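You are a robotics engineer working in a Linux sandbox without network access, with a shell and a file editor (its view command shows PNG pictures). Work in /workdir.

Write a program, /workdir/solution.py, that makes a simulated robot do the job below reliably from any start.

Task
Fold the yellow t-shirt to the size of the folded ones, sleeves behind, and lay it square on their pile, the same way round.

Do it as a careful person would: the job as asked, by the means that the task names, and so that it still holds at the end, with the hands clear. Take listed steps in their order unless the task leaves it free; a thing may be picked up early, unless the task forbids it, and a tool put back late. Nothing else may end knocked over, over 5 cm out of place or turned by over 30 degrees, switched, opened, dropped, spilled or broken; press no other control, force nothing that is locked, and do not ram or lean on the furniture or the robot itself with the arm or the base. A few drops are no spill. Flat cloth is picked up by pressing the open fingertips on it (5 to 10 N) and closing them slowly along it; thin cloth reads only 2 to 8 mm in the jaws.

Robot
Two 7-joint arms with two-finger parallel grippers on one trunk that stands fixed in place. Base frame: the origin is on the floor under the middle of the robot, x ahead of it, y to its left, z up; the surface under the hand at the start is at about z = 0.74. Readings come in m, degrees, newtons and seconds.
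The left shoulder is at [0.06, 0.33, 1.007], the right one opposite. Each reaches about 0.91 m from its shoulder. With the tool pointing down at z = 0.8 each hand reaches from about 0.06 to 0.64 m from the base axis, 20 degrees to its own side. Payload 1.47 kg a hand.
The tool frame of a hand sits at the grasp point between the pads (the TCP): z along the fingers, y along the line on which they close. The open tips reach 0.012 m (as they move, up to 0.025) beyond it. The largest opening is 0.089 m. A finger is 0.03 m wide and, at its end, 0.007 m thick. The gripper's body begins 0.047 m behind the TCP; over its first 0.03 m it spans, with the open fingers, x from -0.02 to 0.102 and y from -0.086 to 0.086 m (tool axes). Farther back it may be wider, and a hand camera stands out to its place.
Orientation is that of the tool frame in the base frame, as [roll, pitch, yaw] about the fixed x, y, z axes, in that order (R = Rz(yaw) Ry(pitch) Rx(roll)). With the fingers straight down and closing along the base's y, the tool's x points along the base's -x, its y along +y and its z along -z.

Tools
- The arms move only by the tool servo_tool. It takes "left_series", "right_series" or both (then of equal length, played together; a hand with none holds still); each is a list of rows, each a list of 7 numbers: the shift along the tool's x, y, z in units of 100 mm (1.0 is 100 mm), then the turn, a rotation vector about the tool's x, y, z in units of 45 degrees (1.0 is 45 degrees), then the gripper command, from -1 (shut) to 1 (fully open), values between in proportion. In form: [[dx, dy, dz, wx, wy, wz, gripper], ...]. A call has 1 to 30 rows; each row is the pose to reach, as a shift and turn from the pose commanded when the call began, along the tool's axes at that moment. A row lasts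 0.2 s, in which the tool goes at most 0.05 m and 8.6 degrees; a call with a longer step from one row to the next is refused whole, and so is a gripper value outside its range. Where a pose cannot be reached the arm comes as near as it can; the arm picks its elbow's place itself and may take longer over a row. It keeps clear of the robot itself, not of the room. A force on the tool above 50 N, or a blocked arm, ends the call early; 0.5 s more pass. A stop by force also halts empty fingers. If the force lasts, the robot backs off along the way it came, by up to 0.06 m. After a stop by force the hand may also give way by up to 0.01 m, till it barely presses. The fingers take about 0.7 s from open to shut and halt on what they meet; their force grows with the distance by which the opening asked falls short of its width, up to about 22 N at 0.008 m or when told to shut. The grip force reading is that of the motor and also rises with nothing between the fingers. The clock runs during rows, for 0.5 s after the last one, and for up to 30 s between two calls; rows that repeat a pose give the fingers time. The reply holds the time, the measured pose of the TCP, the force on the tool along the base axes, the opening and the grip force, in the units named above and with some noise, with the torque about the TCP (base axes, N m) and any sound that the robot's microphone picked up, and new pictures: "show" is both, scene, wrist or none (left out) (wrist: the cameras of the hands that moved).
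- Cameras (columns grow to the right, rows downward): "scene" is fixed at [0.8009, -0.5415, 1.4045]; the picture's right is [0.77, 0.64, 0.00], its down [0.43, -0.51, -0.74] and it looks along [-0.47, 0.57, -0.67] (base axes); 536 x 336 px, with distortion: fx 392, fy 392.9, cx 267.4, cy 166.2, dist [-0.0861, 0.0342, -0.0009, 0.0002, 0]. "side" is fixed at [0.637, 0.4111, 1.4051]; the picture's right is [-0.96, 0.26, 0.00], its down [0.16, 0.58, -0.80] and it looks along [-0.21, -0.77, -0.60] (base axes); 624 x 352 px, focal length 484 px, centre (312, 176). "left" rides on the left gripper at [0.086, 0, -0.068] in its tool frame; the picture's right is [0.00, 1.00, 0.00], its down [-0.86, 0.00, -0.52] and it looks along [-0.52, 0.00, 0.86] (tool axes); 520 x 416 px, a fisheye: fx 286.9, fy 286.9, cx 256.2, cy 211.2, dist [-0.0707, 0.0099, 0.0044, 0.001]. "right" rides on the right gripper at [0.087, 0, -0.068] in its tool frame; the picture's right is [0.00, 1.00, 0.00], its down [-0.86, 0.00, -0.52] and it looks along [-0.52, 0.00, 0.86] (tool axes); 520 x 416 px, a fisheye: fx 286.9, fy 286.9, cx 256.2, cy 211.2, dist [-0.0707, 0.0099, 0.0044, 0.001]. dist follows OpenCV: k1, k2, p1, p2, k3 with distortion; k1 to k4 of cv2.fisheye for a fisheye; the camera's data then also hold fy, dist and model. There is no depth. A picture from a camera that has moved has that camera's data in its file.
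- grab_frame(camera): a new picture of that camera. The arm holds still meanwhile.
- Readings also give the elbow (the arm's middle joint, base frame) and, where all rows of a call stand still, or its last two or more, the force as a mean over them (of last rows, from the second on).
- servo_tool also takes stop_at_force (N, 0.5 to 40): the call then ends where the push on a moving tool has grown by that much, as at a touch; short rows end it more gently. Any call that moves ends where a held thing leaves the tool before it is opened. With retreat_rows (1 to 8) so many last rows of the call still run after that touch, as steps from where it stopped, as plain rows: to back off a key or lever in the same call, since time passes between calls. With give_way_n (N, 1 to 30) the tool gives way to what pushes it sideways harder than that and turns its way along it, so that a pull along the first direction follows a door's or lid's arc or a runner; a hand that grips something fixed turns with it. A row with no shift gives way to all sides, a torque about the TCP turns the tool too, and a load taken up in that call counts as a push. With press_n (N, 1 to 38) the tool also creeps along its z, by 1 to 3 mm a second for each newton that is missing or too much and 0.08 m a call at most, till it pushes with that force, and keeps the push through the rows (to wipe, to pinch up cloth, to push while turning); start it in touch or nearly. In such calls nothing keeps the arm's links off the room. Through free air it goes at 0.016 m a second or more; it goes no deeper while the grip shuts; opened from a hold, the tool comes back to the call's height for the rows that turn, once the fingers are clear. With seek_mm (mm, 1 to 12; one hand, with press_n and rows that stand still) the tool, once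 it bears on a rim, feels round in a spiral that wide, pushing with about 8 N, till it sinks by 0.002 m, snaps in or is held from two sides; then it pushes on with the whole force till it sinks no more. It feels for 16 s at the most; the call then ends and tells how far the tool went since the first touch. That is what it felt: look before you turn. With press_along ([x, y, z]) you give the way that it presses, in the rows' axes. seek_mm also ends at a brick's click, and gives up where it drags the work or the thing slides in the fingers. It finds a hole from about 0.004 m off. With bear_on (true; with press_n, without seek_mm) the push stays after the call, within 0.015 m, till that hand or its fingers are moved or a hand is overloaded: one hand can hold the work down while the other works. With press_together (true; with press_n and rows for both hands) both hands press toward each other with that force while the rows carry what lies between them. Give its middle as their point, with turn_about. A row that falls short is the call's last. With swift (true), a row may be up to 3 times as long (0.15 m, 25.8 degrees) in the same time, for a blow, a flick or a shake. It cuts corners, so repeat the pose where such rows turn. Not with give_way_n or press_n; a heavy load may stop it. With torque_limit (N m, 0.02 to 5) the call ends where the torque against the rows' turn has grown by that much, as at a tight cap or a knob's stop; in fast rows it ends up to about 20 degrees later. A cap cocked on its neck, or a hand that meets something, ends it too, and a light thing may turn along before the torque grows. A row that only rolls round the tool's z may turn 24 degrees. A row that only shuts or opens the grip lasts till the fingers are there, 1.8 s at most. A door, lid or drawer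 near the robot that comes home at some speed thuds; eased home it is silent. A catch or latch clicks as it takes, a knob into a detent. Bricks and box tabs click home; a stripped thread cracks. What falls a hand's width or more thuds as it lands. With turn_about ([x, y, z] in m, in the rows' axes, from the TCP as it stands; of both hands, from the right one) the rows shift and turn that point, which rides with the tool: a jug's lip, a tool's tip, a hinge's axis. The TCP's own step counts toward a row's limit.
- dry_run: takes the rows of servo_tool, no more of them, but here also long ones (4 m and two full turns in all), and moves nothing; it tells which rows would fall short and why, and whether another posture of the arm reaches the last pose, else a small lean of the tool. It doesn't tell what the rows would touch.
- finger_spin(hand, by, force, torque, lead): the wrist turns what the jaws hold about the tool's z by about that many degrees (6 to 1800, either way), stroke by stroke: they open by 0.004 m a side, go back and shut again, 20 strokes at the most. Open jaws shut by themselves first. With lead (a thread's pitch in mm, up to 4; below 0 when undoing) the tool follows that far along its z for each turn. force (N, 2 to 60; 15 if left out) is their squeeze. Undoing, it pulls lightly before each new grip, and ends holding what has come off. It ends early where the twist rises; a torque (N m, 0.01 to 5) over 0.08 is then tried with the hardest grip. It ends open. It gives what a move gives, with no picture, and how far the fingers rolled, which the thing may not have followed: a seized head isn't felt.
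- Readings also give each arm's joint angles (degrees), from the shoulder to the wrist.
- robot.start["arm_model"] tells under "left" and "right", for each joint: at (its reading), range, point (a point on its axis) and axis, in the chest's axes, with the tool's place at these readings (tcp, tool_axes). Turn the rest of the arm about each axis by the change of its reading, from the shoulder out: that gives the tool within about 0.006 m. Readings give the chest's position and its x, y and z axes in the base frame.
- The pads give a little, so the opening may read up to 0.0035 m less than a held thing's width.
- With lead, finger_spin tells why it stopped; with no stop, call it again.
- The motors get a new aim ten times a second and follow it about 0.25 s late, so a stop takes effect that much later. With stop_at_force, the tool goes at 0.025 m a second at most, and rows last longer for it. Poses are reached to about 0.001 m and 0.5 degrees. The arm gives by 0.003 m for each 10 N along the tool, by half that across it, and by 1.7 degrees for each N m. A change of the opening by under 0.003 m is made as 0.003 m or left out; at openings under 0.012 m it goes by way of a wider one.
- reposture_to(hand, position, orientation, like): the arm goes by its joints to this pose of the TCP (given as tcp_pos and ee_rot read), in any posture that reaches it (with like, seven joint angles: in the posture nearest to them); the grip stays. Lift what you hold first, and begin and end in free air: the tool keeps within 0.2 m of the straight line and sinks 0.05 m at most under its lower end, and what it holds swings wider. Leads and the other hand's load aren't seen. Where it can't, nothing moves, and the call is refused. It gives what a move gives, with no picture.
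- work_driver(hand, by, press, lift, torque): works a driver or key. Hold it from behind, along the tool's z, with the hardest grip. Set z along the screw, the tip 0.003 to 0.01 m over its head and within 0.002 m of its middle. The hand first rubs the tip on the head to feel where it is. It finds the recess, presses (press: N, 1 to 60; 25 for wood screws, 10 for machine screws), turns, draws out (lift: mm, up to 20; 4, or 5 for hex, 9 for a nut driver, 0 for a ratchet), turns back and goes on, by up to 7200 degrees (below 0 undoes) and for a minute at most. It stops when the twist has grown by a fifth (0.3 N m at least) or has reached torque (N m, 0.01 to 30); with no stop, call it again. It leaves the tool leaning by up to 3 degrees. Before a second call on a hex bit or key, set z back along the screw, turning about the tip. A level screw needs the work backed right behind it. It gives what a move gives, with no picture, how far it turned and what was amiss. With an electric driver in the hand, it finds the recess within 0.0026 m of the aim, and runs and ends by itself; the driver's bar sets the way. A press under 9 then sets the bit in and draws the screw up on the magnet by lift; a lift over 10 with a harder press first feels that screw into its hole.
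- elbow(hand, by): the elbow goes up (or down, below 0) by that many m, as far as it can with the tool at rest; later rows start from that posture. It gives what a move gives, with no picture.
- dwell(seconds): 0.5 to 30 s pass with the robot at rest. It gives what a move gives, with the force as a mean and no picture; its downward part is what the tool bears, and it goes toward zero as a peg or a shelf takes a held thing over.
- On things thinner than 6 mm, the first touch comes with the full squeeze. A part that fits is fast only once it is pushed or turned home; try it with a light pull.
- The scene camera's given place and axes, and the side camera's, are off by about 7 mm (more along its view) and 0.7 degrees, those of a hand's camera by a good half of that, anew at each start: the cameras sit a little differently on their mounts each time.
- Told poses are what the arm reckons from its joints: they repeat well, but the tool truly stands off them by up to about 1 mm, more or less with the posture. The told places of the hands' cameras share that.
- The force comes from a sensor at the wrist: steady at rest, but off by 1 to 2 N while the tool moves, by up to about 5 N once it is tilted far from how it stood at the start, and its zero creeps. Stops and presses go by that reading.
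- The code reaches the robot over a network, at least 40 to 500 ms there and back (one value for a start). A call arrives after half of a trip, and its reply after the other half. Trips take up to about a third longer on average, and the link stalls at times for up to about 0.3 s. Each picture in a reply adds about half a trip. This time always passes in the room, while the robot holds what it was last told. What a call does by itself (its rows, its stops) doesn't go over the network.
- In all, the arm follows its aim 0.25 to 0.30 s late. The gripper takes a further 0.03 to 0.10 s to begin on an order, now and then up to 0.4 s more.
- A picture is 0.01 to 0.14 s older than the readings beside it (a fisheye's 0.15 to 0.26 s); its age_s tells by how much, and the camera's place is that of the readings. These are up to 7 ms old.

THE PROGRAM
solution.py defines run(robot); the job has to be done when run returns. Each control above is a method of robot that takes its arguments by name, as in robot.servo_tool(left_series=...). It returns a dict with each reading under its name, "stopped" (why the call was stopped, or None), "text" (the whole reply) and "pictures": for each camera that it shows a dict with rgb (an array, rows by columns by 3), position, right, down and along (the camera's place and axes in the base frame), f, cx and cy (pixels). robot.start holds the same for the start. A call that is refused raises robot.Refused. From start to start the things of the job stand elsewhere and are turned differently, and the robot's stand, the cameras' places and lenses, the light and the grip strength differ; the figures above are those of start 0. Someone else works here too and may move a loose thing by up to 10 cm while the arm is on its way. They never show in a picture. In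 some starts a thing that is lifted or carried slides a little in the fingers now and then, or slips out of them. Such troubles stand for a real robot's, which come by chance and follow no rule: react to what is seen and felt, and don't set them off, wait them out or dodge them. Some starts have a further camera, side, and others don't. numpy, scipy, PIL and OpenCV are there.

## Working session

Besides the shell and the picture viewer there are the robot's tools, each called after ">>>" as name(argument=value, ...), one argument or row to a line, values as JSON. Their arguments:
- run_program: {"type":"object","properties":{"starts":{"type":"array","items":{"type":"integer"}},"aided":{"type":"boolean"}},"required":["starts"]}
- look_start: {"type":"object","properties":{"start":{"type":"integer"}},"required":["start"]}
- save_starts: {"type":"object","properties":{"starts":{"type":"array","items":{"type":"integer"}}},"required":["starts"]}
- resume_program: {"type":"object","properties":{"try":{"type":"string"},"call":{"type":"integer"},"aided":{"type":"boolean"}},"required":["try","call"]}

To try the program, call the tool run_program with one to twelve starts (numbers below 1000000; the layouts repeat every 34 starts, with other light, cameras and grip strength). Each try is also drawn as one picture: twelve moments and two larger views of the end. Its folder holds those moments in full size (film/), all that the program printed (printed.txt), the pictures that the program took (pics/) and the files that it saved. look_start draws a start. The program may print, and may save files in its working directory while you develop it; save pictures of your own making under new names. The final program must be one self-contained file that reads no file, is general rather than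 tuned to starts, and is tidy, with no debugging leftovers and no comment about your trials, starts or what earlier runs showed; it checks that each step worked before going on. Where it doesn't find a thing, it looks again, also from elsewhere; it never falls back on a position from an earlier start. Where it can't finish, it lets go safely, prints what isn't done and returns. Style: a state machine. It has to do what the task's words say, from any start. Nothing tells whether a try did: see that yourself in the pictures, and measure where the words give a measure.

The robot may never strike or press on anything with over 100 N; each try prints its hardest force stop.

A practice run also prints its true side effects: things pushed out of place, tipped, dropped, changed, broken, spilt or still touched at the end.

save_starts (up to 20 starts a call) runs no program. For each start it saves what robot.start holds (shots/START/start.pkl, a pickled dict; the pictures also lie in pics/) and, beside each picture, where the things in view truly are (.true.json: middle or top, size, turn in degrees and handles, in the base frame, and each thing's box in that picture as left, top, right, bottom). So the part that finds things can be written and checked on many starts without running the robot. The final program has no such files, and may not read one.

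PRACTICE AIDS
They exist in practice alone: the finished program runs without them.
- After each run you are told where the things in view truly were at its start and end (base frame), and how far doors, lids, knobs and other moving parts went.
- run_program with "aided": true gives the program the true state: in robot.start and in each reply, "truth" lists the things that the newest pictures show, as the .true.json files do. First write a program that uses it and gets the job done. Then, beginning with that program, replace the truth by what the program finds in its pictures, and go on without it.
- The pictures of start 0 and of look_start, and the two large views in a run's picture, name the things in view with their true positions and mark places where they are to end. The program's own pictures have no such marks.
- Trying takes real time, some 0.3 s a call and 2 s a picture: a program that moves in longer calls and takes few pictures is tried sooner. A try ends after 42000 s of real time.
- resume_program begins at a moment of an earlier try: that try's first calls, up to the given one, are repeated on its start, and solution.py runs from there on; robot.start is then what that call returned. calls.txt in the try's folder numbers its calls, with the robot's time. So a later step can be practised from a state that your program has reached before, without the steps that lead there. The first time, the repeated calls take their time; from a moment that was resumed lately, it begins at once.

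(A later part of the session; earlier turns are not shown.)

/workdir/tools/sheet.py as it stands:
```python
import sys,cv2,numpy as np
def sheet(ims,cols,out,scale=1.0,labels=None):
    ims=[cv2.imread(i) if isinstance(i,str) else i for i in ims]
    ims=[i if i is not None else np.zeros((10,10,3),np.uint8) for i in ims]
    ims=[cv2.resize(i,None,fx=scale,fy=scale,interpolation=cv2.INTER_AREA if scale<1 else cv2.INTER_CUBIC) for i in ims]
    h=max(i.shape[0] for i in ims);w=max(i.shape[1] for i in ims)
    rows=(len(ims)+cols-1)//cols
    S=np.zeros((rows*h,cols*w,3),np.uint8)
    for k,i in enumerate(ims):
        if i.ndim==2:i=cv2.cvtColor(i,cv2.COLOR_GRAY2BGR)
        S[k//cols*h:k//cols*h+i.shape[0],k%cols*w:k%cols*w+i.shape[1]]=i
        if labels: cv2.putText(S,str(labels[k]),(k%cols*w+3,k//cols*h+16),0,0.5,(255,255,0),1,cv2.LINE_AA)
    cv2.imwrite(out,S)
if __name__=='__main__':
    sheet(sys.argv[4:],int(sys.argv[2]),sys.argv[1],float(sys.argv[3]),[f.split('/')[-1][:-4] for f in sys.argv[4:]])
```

View /workdir/v/a.png

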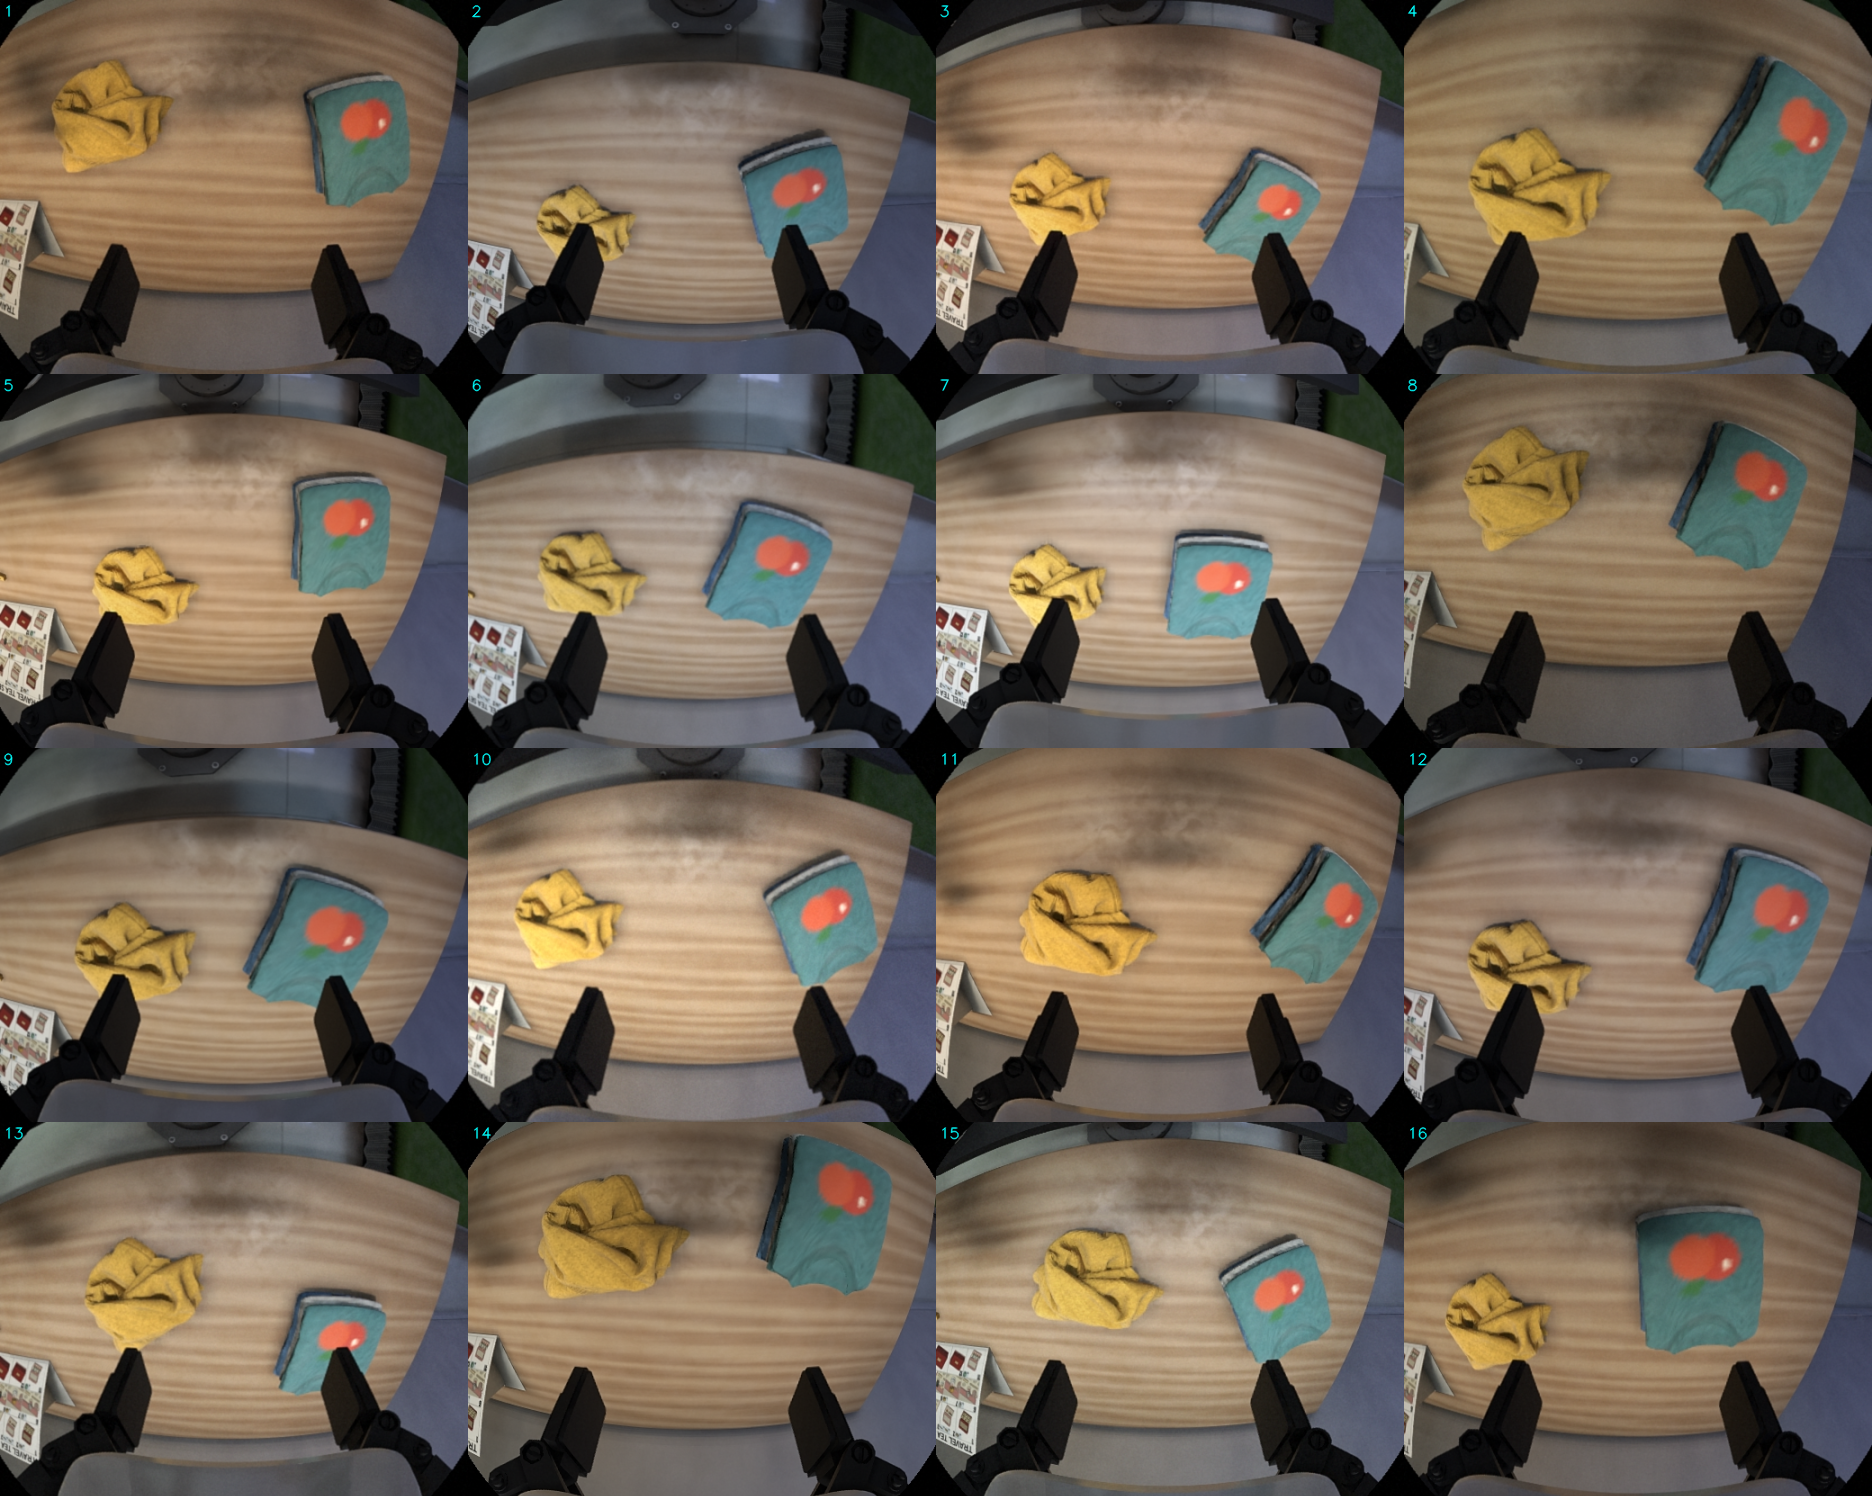

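View /workdir/v/b.png

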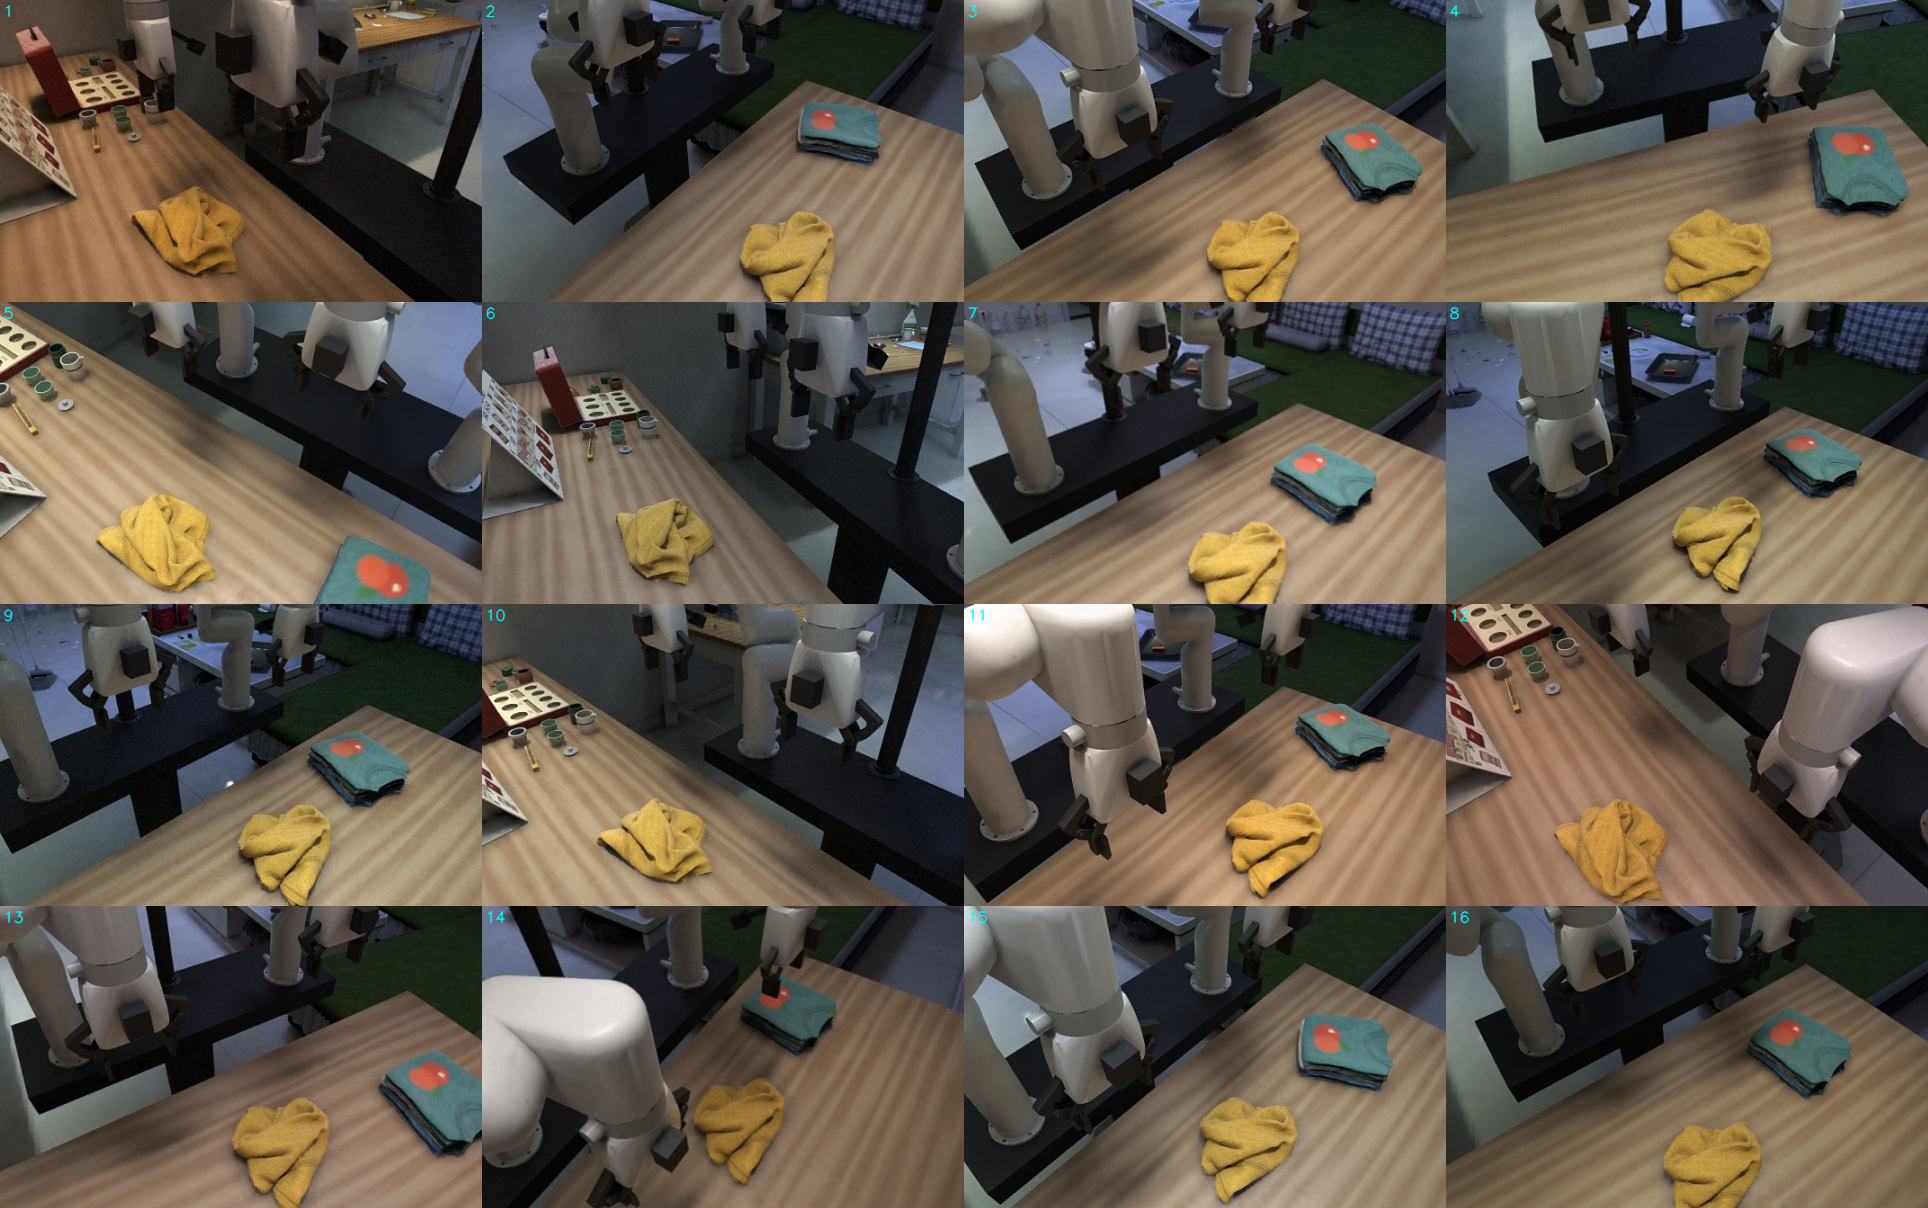

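>>> save_starts(
  starts=[17,18,19,20,21,22,23,24,25,26,27,28,29,30,31,32,33],
)

```text
shots/17: start.pkl, pics/000_scene.true.json, pics/000_right.true.json, pics/000_left.true.json, pics/000_side.true.json
shots/18: start.pkl, pics/000_scene.true.json, pics/000_right.true.json, pics/000_left.true.json, pics/000_side.true.json
shots/19: start.pkl, pics/000_scene.true.json, pics/000_right.true.json, pics/000_left.true.json, pics/000_side.true.json
shots/20: start.pkl, pics/000_scene.true.json, pics/000_right.true.json, pics/000_left.true.json, pics/000_side.true.json
shots/21: start.pkl, pics/000_scene.true.json, pics/000_right.true.json, pics/000_left.true.json, pics/000_side.true.json
shots/22: start.pkl, pics/000_scene.true.json, pics/000_right.true.json, pics/000_left.true.json, pics/000_side.true.json
shots/23: start.pkl, pics/000_scene.true.json, pics/000_right.true.json, pics/000_left.true.json, pics/000_side.true.json
shots/24: start.pkl, pics/000_scene.true.json, pics/000_right.true.json, pics/000_left.true.json, pics/000_side.true.json
shots/25: start.pkl, pics/000_scene.true.json, pics/000_right.true.json, pics/000_left.true.json, pics/000_side.true.json
shots/26: start.pkl, pics/000_scene.true.json, pics/000_right.true.json, pics/000_left.true.json, pics/000_side.true.json
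shots/27: start.pkl, pics/000_scene.true.json, pics/000_right.true.json, pics/000_left.true.json, pics/000_side.true.json
shots/28: start.pkl, pics/000_scene.true.json, pics/000_right.true.json, pics/000_left.true.json, pics/000_side.true.json
shots/29: start.pkl, pics/000_scene.true.json, pics/000_right.true.json, pics/000_left.true.json, pics/000_side.true.json
shots/30: start.pkl, pics/000_scene.true.json, pics/000_right.true.json, pics/000_left.true.json, pics/000_side.true.json
shots/31: start.pkl, pics/000_scene.true.json, pics/000_right.true.json, pics/000_left.true.json, pics/000_side.true.json
shots/32: start.pkl, pics/000_scene.true.json, pics/000_right.true.json, pics/000_left.true.json, pics/000_side.true.json
shots/33: start.pkl, pics/000_scene.true.json, pics/000_right.true.json, pics/000_left.true.json, pics/000_side.true.json
```

```bash
cd /workdir; cat > tools/geo.py <<'E'
import numpy as np,cv2,json,pickle
def project(p,P):
    P=np.asarray(P,float); d=P-np.asarray(p['position'])
    x=d@np.asarray(p['right']);y=d@np.asarray(p['down']);z=d@np.asarray(p['along'])
    f=p['f'];fy=p.get('fy',f);m=p.get('model')
    if m=='fisheye':
        r=np.hypot(x,y)+1e-12;t=np.arctan2(r,z);k=p['dist'];t2=t*t
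        td=t*(1+t2*(k[0]+t2*(k[1]+t2*(k[2]+t2*k[3]))))
        u=x/r*td;v=y/r*td;ok=t<1.25
    else:
        ok=z>0.02;z=np.where(ok,z,1);u=x/z;v=y/z
        ok&=(u*u+v*v<1.2)
        if m=='radial':
            k=p['dist'];r2=u*u+v*v;g=1+r2*(k[0]+r2*(k[1]+r2*k[4]))
            u,v=u*g+2*k[2]*u*v+k[3]*(r2+2*u*u),v*g+k[2]*(r2+2*v*v)+2*k[3]*u*v
    return np.stack([np.where(ok,f*u+p['cx'],-99),np.where(ok,fy*v+p['cy'],-99)],-1)
def top(p,z=0.74,x0=0.15,x1=0.95,y0=-0.75,y1=0.6,res=0.002):
    xs=np.arange(x1,x0,-res);ys=np.arange(y1,y0,-res)
    X,Y=np.meshgrid(xs,ys,indexing='ij')
    uv=project(p,np.stack([X,Y,np.full_like(X,z)],-1)).astype(np.float32)
    return cv2.remap(p['rgb'],uv[...,0],uv[...,1],cv2.INTER_CUBIC)
def load(png):
    p=json.load(open(png[:-4]+'.json'));p['rgb']=cv2.imread(png)[...,::-1].copy();return p
E
python3 - <<'E'
import sys;sys.path.insert(0,'tools')
from sheet import sheet
from geo import *
ims=[]
for i in range(34):
    d=pickle.load(open(f'shots/{i}/start.pkl','rb'))
    T={}
    for c in d['pictures']:
        for th in json.load(open(f'shots/{i}/pics/000_{c}.true.json'))['things']: T[th['name']]=th
    s=T['yellow t-shirt'];p=T['folded teal t-shirt']
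    n=np.array(s['neck'])-s['centre']
    print(i,len(d['pictures']),s['centre'][:2],round(np.degrees(np.arctan2(n[1],n[0]))),s['lies_open'],s['top_z'],'pile',p['centre'],p['yaw'],p['size'],'leaf',T.get('leaflet',{}).get('centre'),'stop',T.get('caddy stopper',{}).get('centre'))
    a=top(d['pictures']['left']);b=top(d['pictures']['right'])
    a[:,330:]=b[:,330:]
    ims.append(a[...,::-1].copy())
sheet([ims[k] for k in (0,1,11,14,17,20,23,28,33)],3,'v/a.png',0.8,(0,1,11,14,17,20,23,28,33))
print(list(T))
E
```

```text
0 4 [0.635, -0.174] 91 0.24 0.813 pile [0.679, 0.262, 0.792] -59.0 [0.189, 0.229, 0.021] leaf None stop None
1 4 [0.471, -0.211] 85 0.24 0.813 pile [0.505, 0.253, 0.792] -72.0 [0.189, 0.229, 0.021] leaf None stop [0.43, -0.66, 0.75]
2 4 [0.647, -0.276] 93 0.24 0.813 pile [0.554, 0.166, 0.792] -68.0 [0.189, 0.229, 0.021] leaf None stop None
3 4 [0.558, -0.082] 97 0.24 0.813 pile [0.565, 0.345, 0.792] -113.0 [0.189, 0.229, 0.021] leaf None stop [0.43, -0.56, 0.75]
4 4 [0.656, -0.154] 89 0.24 0.813 pile [0.563, 0.226, 0.792] -111.0 [0.189, 0.229, 0.021] leaf None stop None
5 4 [0.615, -0.118] 80 0.24 0.813 pile [0.48, 0.294, 0.792] -81.0 [0.189, 0.229, 0.021] leaf None stop None
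6 4 [0.614, -0.045] 76 0.24 0.813 pile [0.58, 0.321, 0.792] -105.0 [0.189, 0.229, 0.021] leaf None stop None
7 4 [0.615, -0.16] 98 0.24 0.813 pile [0.595, 0.185, 0.792] -93.0 [0.189, 0.229, 0.021] leaf None stop None
8 4 [0.475, -0.199] 97 0.24 0.813 pile [0.485, 0.18, 0.792] -106.0 [0.189, 0.229, 0.021] leaf [0.739, -0.715, 0.873] stop [0.43, -0.71, 0.75]
9 4 [0.611, -0.02] 98 0.24 0.813 pile [0.566, 0.305, 0.792] -105.0 [0.189, 0.229, 0.021] leaf None stop None
10 4 [0.513, -0.234] 88 0.24 0.813 pile [0.502, 0.267, 0.792] -59.0 [0.189, 0.229, 0.021] leaf None stop None
11 4 [0.549, -0.008] 67 0.24 0.813 pile [0.52, 0.418, 0.792] -117.0 [0.189, 0.229, 0.021] leaf [0.739, -0.565, 0.873] stop [0.43, -0.56, 0.75]
12 4 [0.647, -0.102] 82 0.24 0.813 pile [0.541, 0.306, 0.792] -99.0 [0.189, 0.229, 0.021] leaf None stop [0.53, -0.61, 0.75]
13 4 [0.566, -0.034] 108 0.24 0.813 pile [0.665, 0.324, 0.792] -94.0 [0.189, 0.229, 0.021] leaf None stop [0.53, -0.56, 0.75]
14 4 [0.458, -0.028] 78 0.24 0.813 pile [0.405, 0.321, 0.792] -96.0 [0.189, 0.229, 0.021] leaf [0.739, -0.565, 0.873] stop [0.43, -0.56, 0.75]
15 4 [0.474, -0.03] 66 0.24 0.813 pile [0.508, 0.335, 0.792] -60.0 [0.189, 0.229, 0.021] leaf None stop None
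16 4 [0.626, -0.198] 92 0.24 0.813 pile [0.526, 0.178, 0.792] -83.0 [0.189, 0.229, 0.021] leaf None stop None
17 4 [0.479, 0.076] 87 0.24 0.813 pile [0.518, 0.372, 0.792] -88.0 [0.189, 0.229, 0.021] leaf None stop [0.43, -0.46, 0.75]
18 4 [0.526, 0.084] 102 0.24 0.813 pile [0.517, 0.413, 0.792] -56.0 [0.189, 0.229, 0.021] leaf None stop None
19 4 [0.606, -0.112] 83 0.24 0.813 pile [0.541, 0.357, 0.792] -78.0 [0.189, 0.229, 0.021] leaf None stop None
20 4 [0.504, -0.101] 75 0.24 0.813 pile [0.428, 0.285, 0.792] -77.0 [0.189, 0.229, 0.021] leaf None stop [0.43, -0.66, 0.75]
21 4 [0.497, 0.112] 92 0.24 0.813 pile [0.472, 0.423, 0.792] -112.0 [0.189, 0.229, 0.021] leaf None stop None
22 4 [0.553, -0.061] 105 0.24 0.813 pile [0.476, 0.272, 0.792] -89.0 [0.189, 0.229, 0.021] leaf [0.739, -0.615, 0.873] stop [0.43, -0.61, 0.75]
23 4 [0.497, 0.008] 74 0.24 0.813 pile [0.555, 0.325, 0.792] -64.0 [0.189, 0.229, 0.021] leaf None stop [0.48, -0.51, 0.75]
24 4 [0.637, -0.161] 101 0.24 0.813 pile [0.635, 0.262, 0.792] -70.0 [0.189, 0.229, 0.021] leaf None stop [0.58, -0.66, 0.75]
25 4 [0.612, -0.017] 94 0.24 0.813 pile [0.612, 0.379, 0.792] -112.0 [0.189, 0.229, 0.021] leaf None stop None
26 4 [0.653, -0.248] 87 0.24 0.813 pile [0.602, 0.14, 0.792] -94.0 [0.189, 0.229, 0.021] leaf None stop None
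27 4 [0.608, -0.149] 70 0.24 0.813 pile [0.57, 0.205, 0.792] -59.0 [0.189, 0.229, 0.021] leaf None stop [0.58, -0.61, 0.75]
28 4 [0.622, -0.177] 93 0.24 0.813 pile [0.555, 0.234, 0.792] -97.0 [0.189, 0.229, 0.021] leaf None stop None
29 4 [0.591, -0.097] 82 0.24 0.813 pile [0.495, 0.147, 0.792] -61.0 [0.189, 0.229, 0.021] leaf None stop [0.48, -0.66, 0.75]
30 4 [0.655, -0.3] 84 0.24 0.813 pile [0.519, 0.107, 0.792] -114.0 [0.189, 0.229, 0.021] leaf None stop None
31 4 [0.526, -0.309] 104 0.24 0.813 pile [0.48, 0.188, 0.792] -98.0 [0.189, 0.229, 0.021] leaf None stop [0.43, -0.76, 0.75]
32 4 [0.611, 0.149] 73 0.24 0.813 pile [0.586, 0.507, 0.792] -62.0 [0.189, 0.229, 0.021] leaf None stop None
33 4 [0.55, 0.085] 67 0.24 0.813 pile [0.668, 0.39, 0.792] -91.0 [0.189, 0.229, 0.021] leaf None stop [0.53, -0.46, 0.75]
['yellow t-shirt', 'folded teal t-shirt', 'caddy stopper', 'folded cream t-shirt', 'folded blue t-shirt', 'porcelain jug']
```

View /workdir/v/a.png

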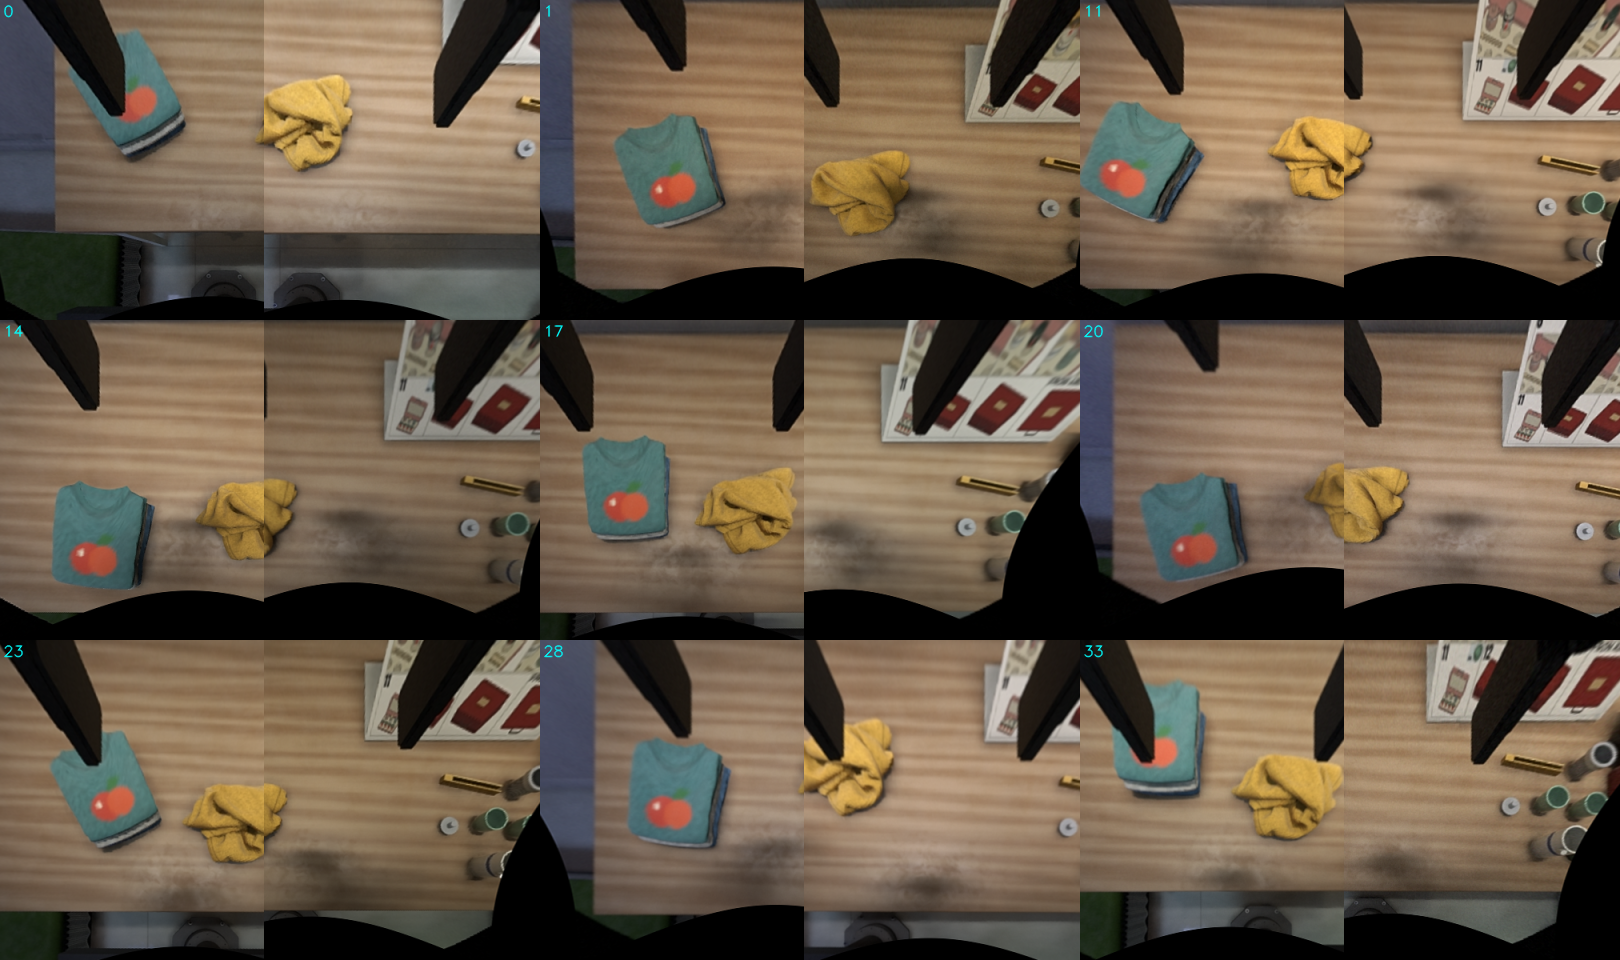

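```bash
cd /workdir; cat > lib.py <<'E'
import numpy as np, time
from scipy.spatial.transform import Rotation as Rot, Slerp
def rpy(a): return Rot.from_euler('xyz',a,degrees=True).as_matrix()
DOWN=np.array([[-1.,0,0],[0,1,0],[0,0,-1]])
def rz(d): return Rot.from_euler('z',d,degrees=True).as_matrix()
def ry(d): return Rot.from_euler('y',d,degrees=True).as_matrix()
def rx(d): return Rot.from_euler('x',d,degrees=True).as_matrix()
def tool(yaw=0,out=0,side=0):
    "yaw: heading of the side opposite the camera; out: fingers lean along heading"
    return rz(yaw)@ry(-out)@rx(side)@DOWN
class Bot:
    def __init__(s,robot):
        s.r=robot;s.last=robot.start;s.t0=time.time()
        s.g={h:(1.0 if s.last[h+'_grip_width']>0.08 else (-1.0 if s.last[h+'_grip_width']<0.02 else s.last[h+'_grip_width']/0.0445-1)) for h in('left','right')}
    def pose(s,h): return np.array(s.last[h+'_tcp_pos']),rpy(s.last[h+'_ee_rot'])
    def rows(s,h,path):
        p0,R0=s.pose(h);out=[]
        for p,R,g in path:
            out.append([float(v) for v in [*(R0.T@(p-p0)*10),*(Rot.from_matrix(R0.T@R).as_rotvec(degrees=True)/45),np.clip(g,-1,1)]])
        return out
    def log(s,tag=''):
        l=s.last
        print(f"[{l['clock']:.1f}|{time.time()-s.t0:.0f}s] {tag}",*[f"{h[0]}:{l[h+'_tcp_pos']} w{l[h+'_grip_width']} F{l[h+'_contact_force']}" for h in('left','right') if h+'_tcp_pos' in l],l.get('stopped') or '',flush=True)
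    def play(s,paths,tag='',**kw):
        n=max(len(v) for v in paths.values())
        for a in range(0,n,30):
            args={h+'_series':s.rows(h,v[a:a+30]) for h,v in paths.items()}
            k=dict(kw)
            if a+30<n:k.pop('show',None)
            r=s.r.servo_tool(**args,**k)
            s.last={**s.last,**r}
            for h,v in paths.items(): s.g[h]=v[a:a+30][-1][2]
            s.log(tag)
            if r['stopped']:break
        return r
    def plan(s,way,step=0.045,turn=8,hold=0):
        "way: {hand:[(p,R,g)...]} None keeps"
        cur={h:(*s.pose(h),s.g[h]) for h in way};paths={h:[] for h in way}
        for i in range(len(next(iter(way.values())))):
            nxt={};n=1
            for h in way:
                w=list(way[h][i])+[None]*3
                nxt[h]=tuple(cur[h][k] if w[k] is None else (np.array(w[k],float) if k<2 else w[k]) for k in range(3))
                st=w[3] or step
                n=max(n,int(np.ceil(np.linalg.norm(nxt[h][0]-cur[h][0])/st)),int(np.ceil(np.degrees(Rot.from_matrix(cur[h][1].T@nxt[h][1]).magnitude())/turn)))
            for h in way:
                rv=Rot.from_matrix(cur[h][1].T@nxt[h][1]).as_rotvec()
                for k in range(1,n+1):
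                    f=k/n;paths[h].append((cur[h][0]+f*(nxt[h][0]-cur[h][0]),cur[h][1]@Rot.from_rotvec(f*rv).as_matrix(),nxt[h][2]))
            cur=nxt
        for h in way: paths[h]+=[paths[h][-1]]*hold
        return paths
    def go(s,left=None,right=None,step=0.045,turn=8,hold=0,tag='',**kw):
        way={h:(w if isinstance(w,list) else [w]) for h,w in(('left',left),('right',right)) if w is not None}
        return s.play(s.plan(way,step,turn,hold),tag,**kw)
    def cam_pose(s,target,dist,yaw=0,out=-31):
        "tool pose that puts the camera dist from target, looking at it"
        R=tool(yaw,out);a=R@np.array([-0.518,0,0.855])
        return np.array(target)-a*dist-R@np.array([0.086,0,-0.068]),R
    def snap(s,cam):
        r=s.r.grab_frame(camera=cam)
        if 'truth' in r: s.truth=r['truth']
        return r['pictures'][cam]
    def shirt(s,r=None):
        t=(r or {}).get('truth',None) or getattr(s,'truth',None) or s.r.start['truth']
        t=t['things'] if isinstance(t,dict) else t
        for th in t:
            if th['name'].startswith('yellow'):return th
E
cat > solution.py <<'E'
import sys,os,time;sys.path.insert(0,'/workdir')
print(os.getcwd(),os.listdir('.'))
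from lib import *
def run(robot):
    b=Bot(robot);print(robot.start.get('truth'))
    sh=b.shirt();c=np.array(sh['centre'])
    r=b.go(right=b.cam_pose(c,0.27),left=([0.35,0.35,1.1],),hold=1,show='wrist');print(r['text'],list(r))
    t=time.time();b.snap('right');print('snap',time.time()-t)
    b.go(right=b.cam_pose(c,0.25,0,10),hold=1,show='wrist')
    b.go(right=b.cam_pose(c,0.25,70,10),hold=1,show='wrist')
    b.go(right=b.cam_pose(c,0.25,-70,10),hold=1,show='wrist')
    for h,sy in(('left',1),('right',-1)):
        for x in (0.7,0.75,0.8):
            r=robot.dry_run(**{h+'_series':b.rows(h,[(np.array([x,0.33*sy,0.78]),tool(),1)])});print(h,x,r['text'])
    b.go(right=[(c+[0,0,0.12],tool(),0.3)],hold=0)
    b.go(right=[(c+[0,0,0.015],tool(),0.3)],hold=0,show='wrist')
    b.go(right=[(None,None,-1)],hold=3,show='wrist')
    r=b.go(right=[([0.45,-0.15,1.35],None,-1)],hold=3,show='both');print(b.shirt(r))
    b.snap('side')
    r=b.go(left=b.cam_pose([0.45,-0.15,1.08],0.45,-90,50),hold=1,show='wrist');print(b.shirt(r))
E
```

```text
(no output)
```

>>> run_program(
  starts=[1],
  aided=true,
)

```text
start 1: the program ran to its end; ended at 29 s after 17 calls; force stops 0; side effects: wash tee is still touched; picture: runs/003_start1/film.png
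truly, at the start (base frame, m): yellow t-shirt middle [0.471, -0.211, 0.766], its own corners (two of the hem, then the upper outer ends) [[0.488, -0.219, 0.741], [0.459, -0.159, 0.741], [0.441, -0.121, 0.745], [0.53, -0.29, 0.741]], the middle of its top edge [0.481, -0.096, 0.741], 24% lying open; folded teal t-shirt middle [0.505, 0.253, 0.792], turned -72.0 degrees; folded cream t-shirt middle [0.504, 0.252, 0.771], turned -71.0 degrees; folded blue t-shirt middle [0.512, 0.251, 0.75], turned -73.0 degrees; caddy stopper middle [0.43, -0.66, 0.75], turned -90.0 degrees
truly, at the end (base frame, m): yellow t-shirt middle [0.468, -0.161, 1.2], its own corners (two of the hem, then the upper outer ends) [[0.483, -0.201, 1.038], [0.503, -0.159, 1.043], [0.428, -0.136, 1.175], [0.536, -0.183, 1.169]], the middle of its top edge [0.473, -0.093, 1.166], 13% lying open; folded teal t-shirt middle [0.505, 0.253, 0.792], turned -72.0 degrees; folded cream t-shirt middle [0.504, 0.252, 0.771], turned -71.0 degrees; folded blue t-shirt middle [0.512, 0.251, 0.75], turned -73.0 degrees
rasp_force', 'right_joint angles', 'right_elbow', "left joints allow a turn about the tool's z of", "right joints allow a turn about the tool's z of", 'chest position', 'chest axes', 'truth', 'pictures']
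snap 1.812838077545166
[5.2|18s]  l:[0.3504, 0.3498, 1.0995] w0.0888 F[0.2, 0.1, 0.0] r:[0.4032, -0.2105, 0.9022] w0.0888 F[-0.2, -0.7, 0.1] 
[8.5|27s]  l:[0.3503, 0.3501, 1.0995] w0.0888 F[0.0, 0.0, -0.1] r:[0.4401, -0.2652, 0.902] w0.0888 F[0.1, -0.7, -0.2] 
[13.0|43s]  l:[0.3504, 0.35, 1.0995] w0.0888 F[0.1, 0.1, -0.1] r:[0.4475, -0.1477, 0.9029] w0.0888 F[-0.1, -0.2, 0.5] 
left 0.7 every row is in reach
left 0.75 every row is in reach
left 0.8 left hand would fall short: row 1 (row 1: joint 1, 7 at its end (1 is at the shoulder); short by 0.02 m and 0.0 degrees; no clear posture reaches the last pose from here; it does with the tool turned by [0.0, -15.0, 0.0] degrees about the base axes)
right 0.7 every row is in reach
right 0.75 every row is in reach
right 0.8 right hand would fall short: row 1 (row 1: the arm is stretched; short by 0.02 m and 3.0 degrees; no clear posture reaches the last pose from here; it does with the tool turned by [21.0, -21.0, 0.0] degrees about the base axes)
[17.6|58s]  l:[0.3504, 0.35, 1.0995] w0.0888 F[0.0, 0.2, -0.1] r:[0.4722, -0.2099, 0.8851] w0.058 F[-0.1, 0.0, 0.1] 
[18.9|75s]  l:[0.3504, 0.3499, 1.0995] w0.0888 F[0.3, 0.0, 0.0] r:[0.4708, -0.2112, 0.7822] w0.058 F[-0.5, -0.2, 3.5] 
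[21.8|189s]  l:[0.3503, 0.35, 1.0995] w0.0888 F[0.2, 0.1, 0.1] r:[0.4712, -0.2101, 0.7839] w0.0107 F[-0.3, 0.6, 7.1] 
[25.2|297s]  l:[0.3506, 0.3499, 1.0995] w0.0888 F[0.4, 0.1, -0.1] r:[0.4556, -0.1544, 1.2984] w0.0105 F[0.3, -0.6, -0.5] 
{'name': 'yellow t-shirt', 'centre': [0.468, -0.16, 1.201], 'corners': [[0.419, -0.103, 1.207], [0.389, -0.207, 1.062], [0.534, -0.209, 1.174], [0.508, -0.092, 1.203]], 'top_z': 1.303, 'own_corners': [[0.478, -0.197, 1.037], [0.503, -0.149, 1.044], [0.428, -0.138, 1.175], [0.535, -0.183, 1.169]], 'lies_open': 0.12, 'neck': [0.474, -0.097, 1.166]}
[28.9|404s]  l:[0.4403, 0.2027, 1.163] w0.0888 F[1.9, 0.8, 0.0] r:[0.4566, -0.1554, 1.298] w0.0105 F[0.0, -0.1, -0.6] 
{'name': 'yellow t-shirt', 'centre': [0.468, -0.162, 1.201], 'corners': [[0.419, -0.104, 1.206], [0.399, -0.22, 1.064], [0.536, -0.211, 1.175], [0.509, -0.093, 1.203]], 'top_z': 1.303, 'own_corners': [[0.482, -0.2, 1.037], [0.503, -0.154, 1.044], [0.428, -0.139, 1.175], [0.535, -0.185, 1.169]], 'lies_open': 0.13, 'neck': [0.475, -0.098, 1.165]}
```

```bash
cd /workdir; ls runs runs/003_start1 runs/003_start1/*/; head -c 2500 runs/003_start1/printed.txt; cat runs/003_start1/calls.txt
```

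```text
runs:
003_start1

runs/003_start1:
calls.txt
film
film.png
pics
printed.txt
solution.py

runs/003_start1/film/:
00_0s.png
01_0s.png
02_5s.png
03_5s.png
04_13s.png
05_13s.png
06_19s.png
07_19s.png
08_25s.png
09_25s.png
10_29s.png
11_29s.png

runs/003_start1/pics/:
000_left.json
000_left.png
000_right.json
000_right.png
000_scene.json
000_scene.png
000_side.json
000_side.png
001_left.json
001_left.png
001_right.json
001_right.png
002_right.json
002_right.png
003_right.json
003_right.png
005_right.json
005_right.png
006_right.json
006_right.png
015_right.json
015_right.png
017_right.json
017_right.png
018_right.json
018_right.png
018_scene.json
018_scene.png
019_side.json
019_side.png
020_left.json
020_left.png
/workdir/runs/003_start1 ['.link', 'solution.py', 'printed.txt', 'pics']
[{'name': 'yellow t-shirt', 'centre': [0.471, -0.211, 0.766], 'corners': [[0.515, -0.105, 0.748], [0.363, -0.165, 0.745], [0.401, -0.283, 0.771], [0.561, -0.311, 0.747]], 'top_z': 0.813, 'own_corners': [[0.488, -0.219, 0.741], [0.459, -0.159, 0.741], [0.441, -0.121, 0.745], [0.53, -0.29, 0.741]], 'lies_open': 0.24, 'neck': [0.481, -0.096, 0.741]}, {'name': 'folded teal t-shirt', 'centre': [0.505, 0.253, 0.792], 'size': [0.189, 0.229, 0.021], 'yaw': -72.0, 'tilt': 0, 'foot_top_z': [0.782, 0.802]}, {'name': 'folded cream t-shirt', 'centre': [0.504, 0.252, 0.771], 'size': [0.189, 0.229, 0.021], 'yaw': -71.0, 'tilt': 0, 'foot_top_z': [0.758, 0.783]}, {'name': 'folded blue t-shirt', 'centre': [0.512, 0.251, 0.75], 'size': [0.189, 0.229, 0.021], 'yaw': -73.0, 'tilt': 0, 'foot_top_z': [0.738, 0.762]}, {'name': 'caddy stopper', 'centre': [0.43, -0.66, 0.75], 'size': [0.043, 0.043, 0.021], 'yaw': -90.0, 'tilt': 0, 'foot_top_z': [0.74, 0.761]}]
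[2.6|9s]  l:[0.3501, 0.3498, 1.0995] w0.0888 F[0.5, -0.1, 0.2] r:[0.5083, -0.2115, 0.9334] w0.0888 F[0.0, 2.0, 0.2] 
clock: 2.6
left_tcp_pos: [0.3501, 0.3498, 1.0995]
left_ee_rot: [-180.0, 0.0, -180.0]
left_contact_force: [0.5, -0.1, 0.2]
left_torque: [0.02, 0.07, 0.0]
left_grip_width: 0.0888
left_grasp_force: 0.0
left_joint angles: [21.3, -38.1, -16.6, 126.7, -10.1, 90.1, -171.8]
left_elbow: [-0.0659, 0.395, 1.2689]
right_tcp_pos: [0.5083, -0.2115, 0.9334]
right_ee_rot: [-179.9, -31.0, 179.7]
right_contact_force: [0.0, 2.0, 0.2]
right_torque: [-0.24, -0.03, 0.16]
right_grip_width: 0.0888
right_grasp_force: 0.0
right_joint angles: [146.8, -43.1, -116.2, 86.0, -22.0, 101.3, -145.9]
right_elbow: [0.2679, -0.4088, 1.205]
left joints allow a turn about the tool's z of: [80.0, -360.0]
right joints allow a turn about the tool's z of: [330.0, -60.0]
chest position: [0.0, -0.0, 1.007]
chest axes: [[1.0, 0.0001, 0.0], [-0.0001, 1.0, 0.0], [0.0, 0.0, 1.0]] ['stopped', 'text', 'clock', 'left_tcp_pos', 'left_ee_rot', 'left_contact_force', 'left_torque', 'left_grip_width', 'left_grasp_force', 'left_joint angles', 'left_elbow', 'right_tcp_pos', 'right_ee_rot', 'right_contact_force', 'right_torque', 'right_grip_width', 'right_grasp_force', 'right_joint angles', 'right_elbow', "left joints allow a turn about the tool's z of", "right joints allow a turn about the tool's z of", 'chest position', 'chest axes', 'truth', 'pictures']
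snap 1.812838077545166
[5.2|18s]  l:[0.3501 2.6 s servo_tool
2 3.0 s grab_frame
3 5.2 s servo_tool
4 8.5 s servo_tool
5 13.0 s servo_tool
6 13.2 s dry_run
7 13.4 s dry_run
8 13.7 s dry_run
9 13.8 s dry_run
10 14.0 s dry_run
11 14.2 s dry_run
12 17.6 s servo_tool
13 18.9 s servo_tool
14 21.8 s servo_tool
15 25.2 s servo_tool
16 25.5 s grab_frame
17 28.9 s servo_tool
```

View /workdir/runs/003_start1/film.png

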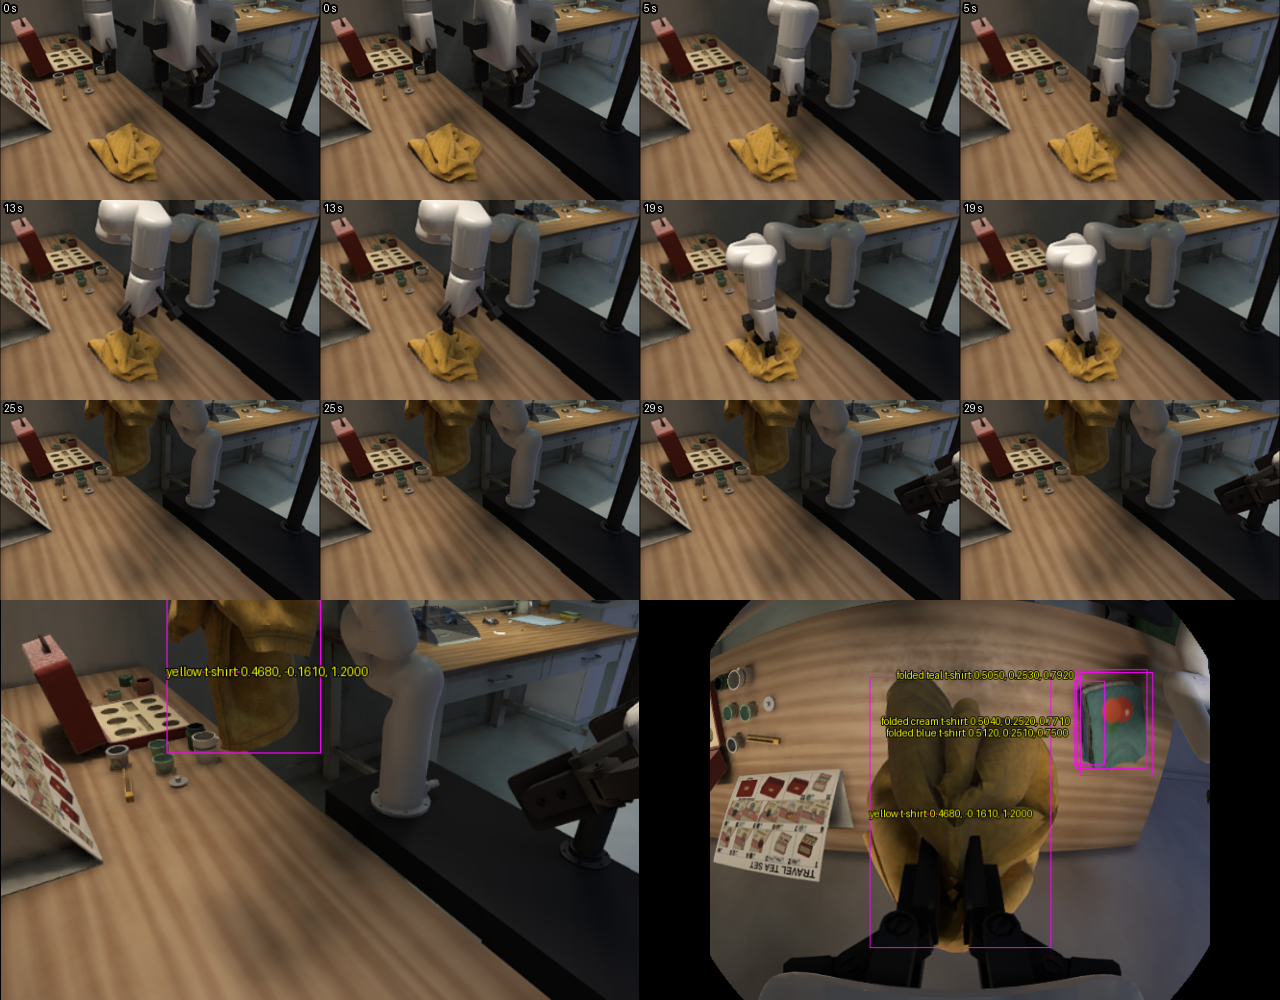

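```bash
cd /workdir; P=runs/003_start1/pics; python3 tools/sheet.py v/a.png 3 1.25 $P/002_right.png $P/003_right.png $P/005_right.png $P/006_right.png $P/019_side.png $P/020_left.png
```

```text
(no output)
```

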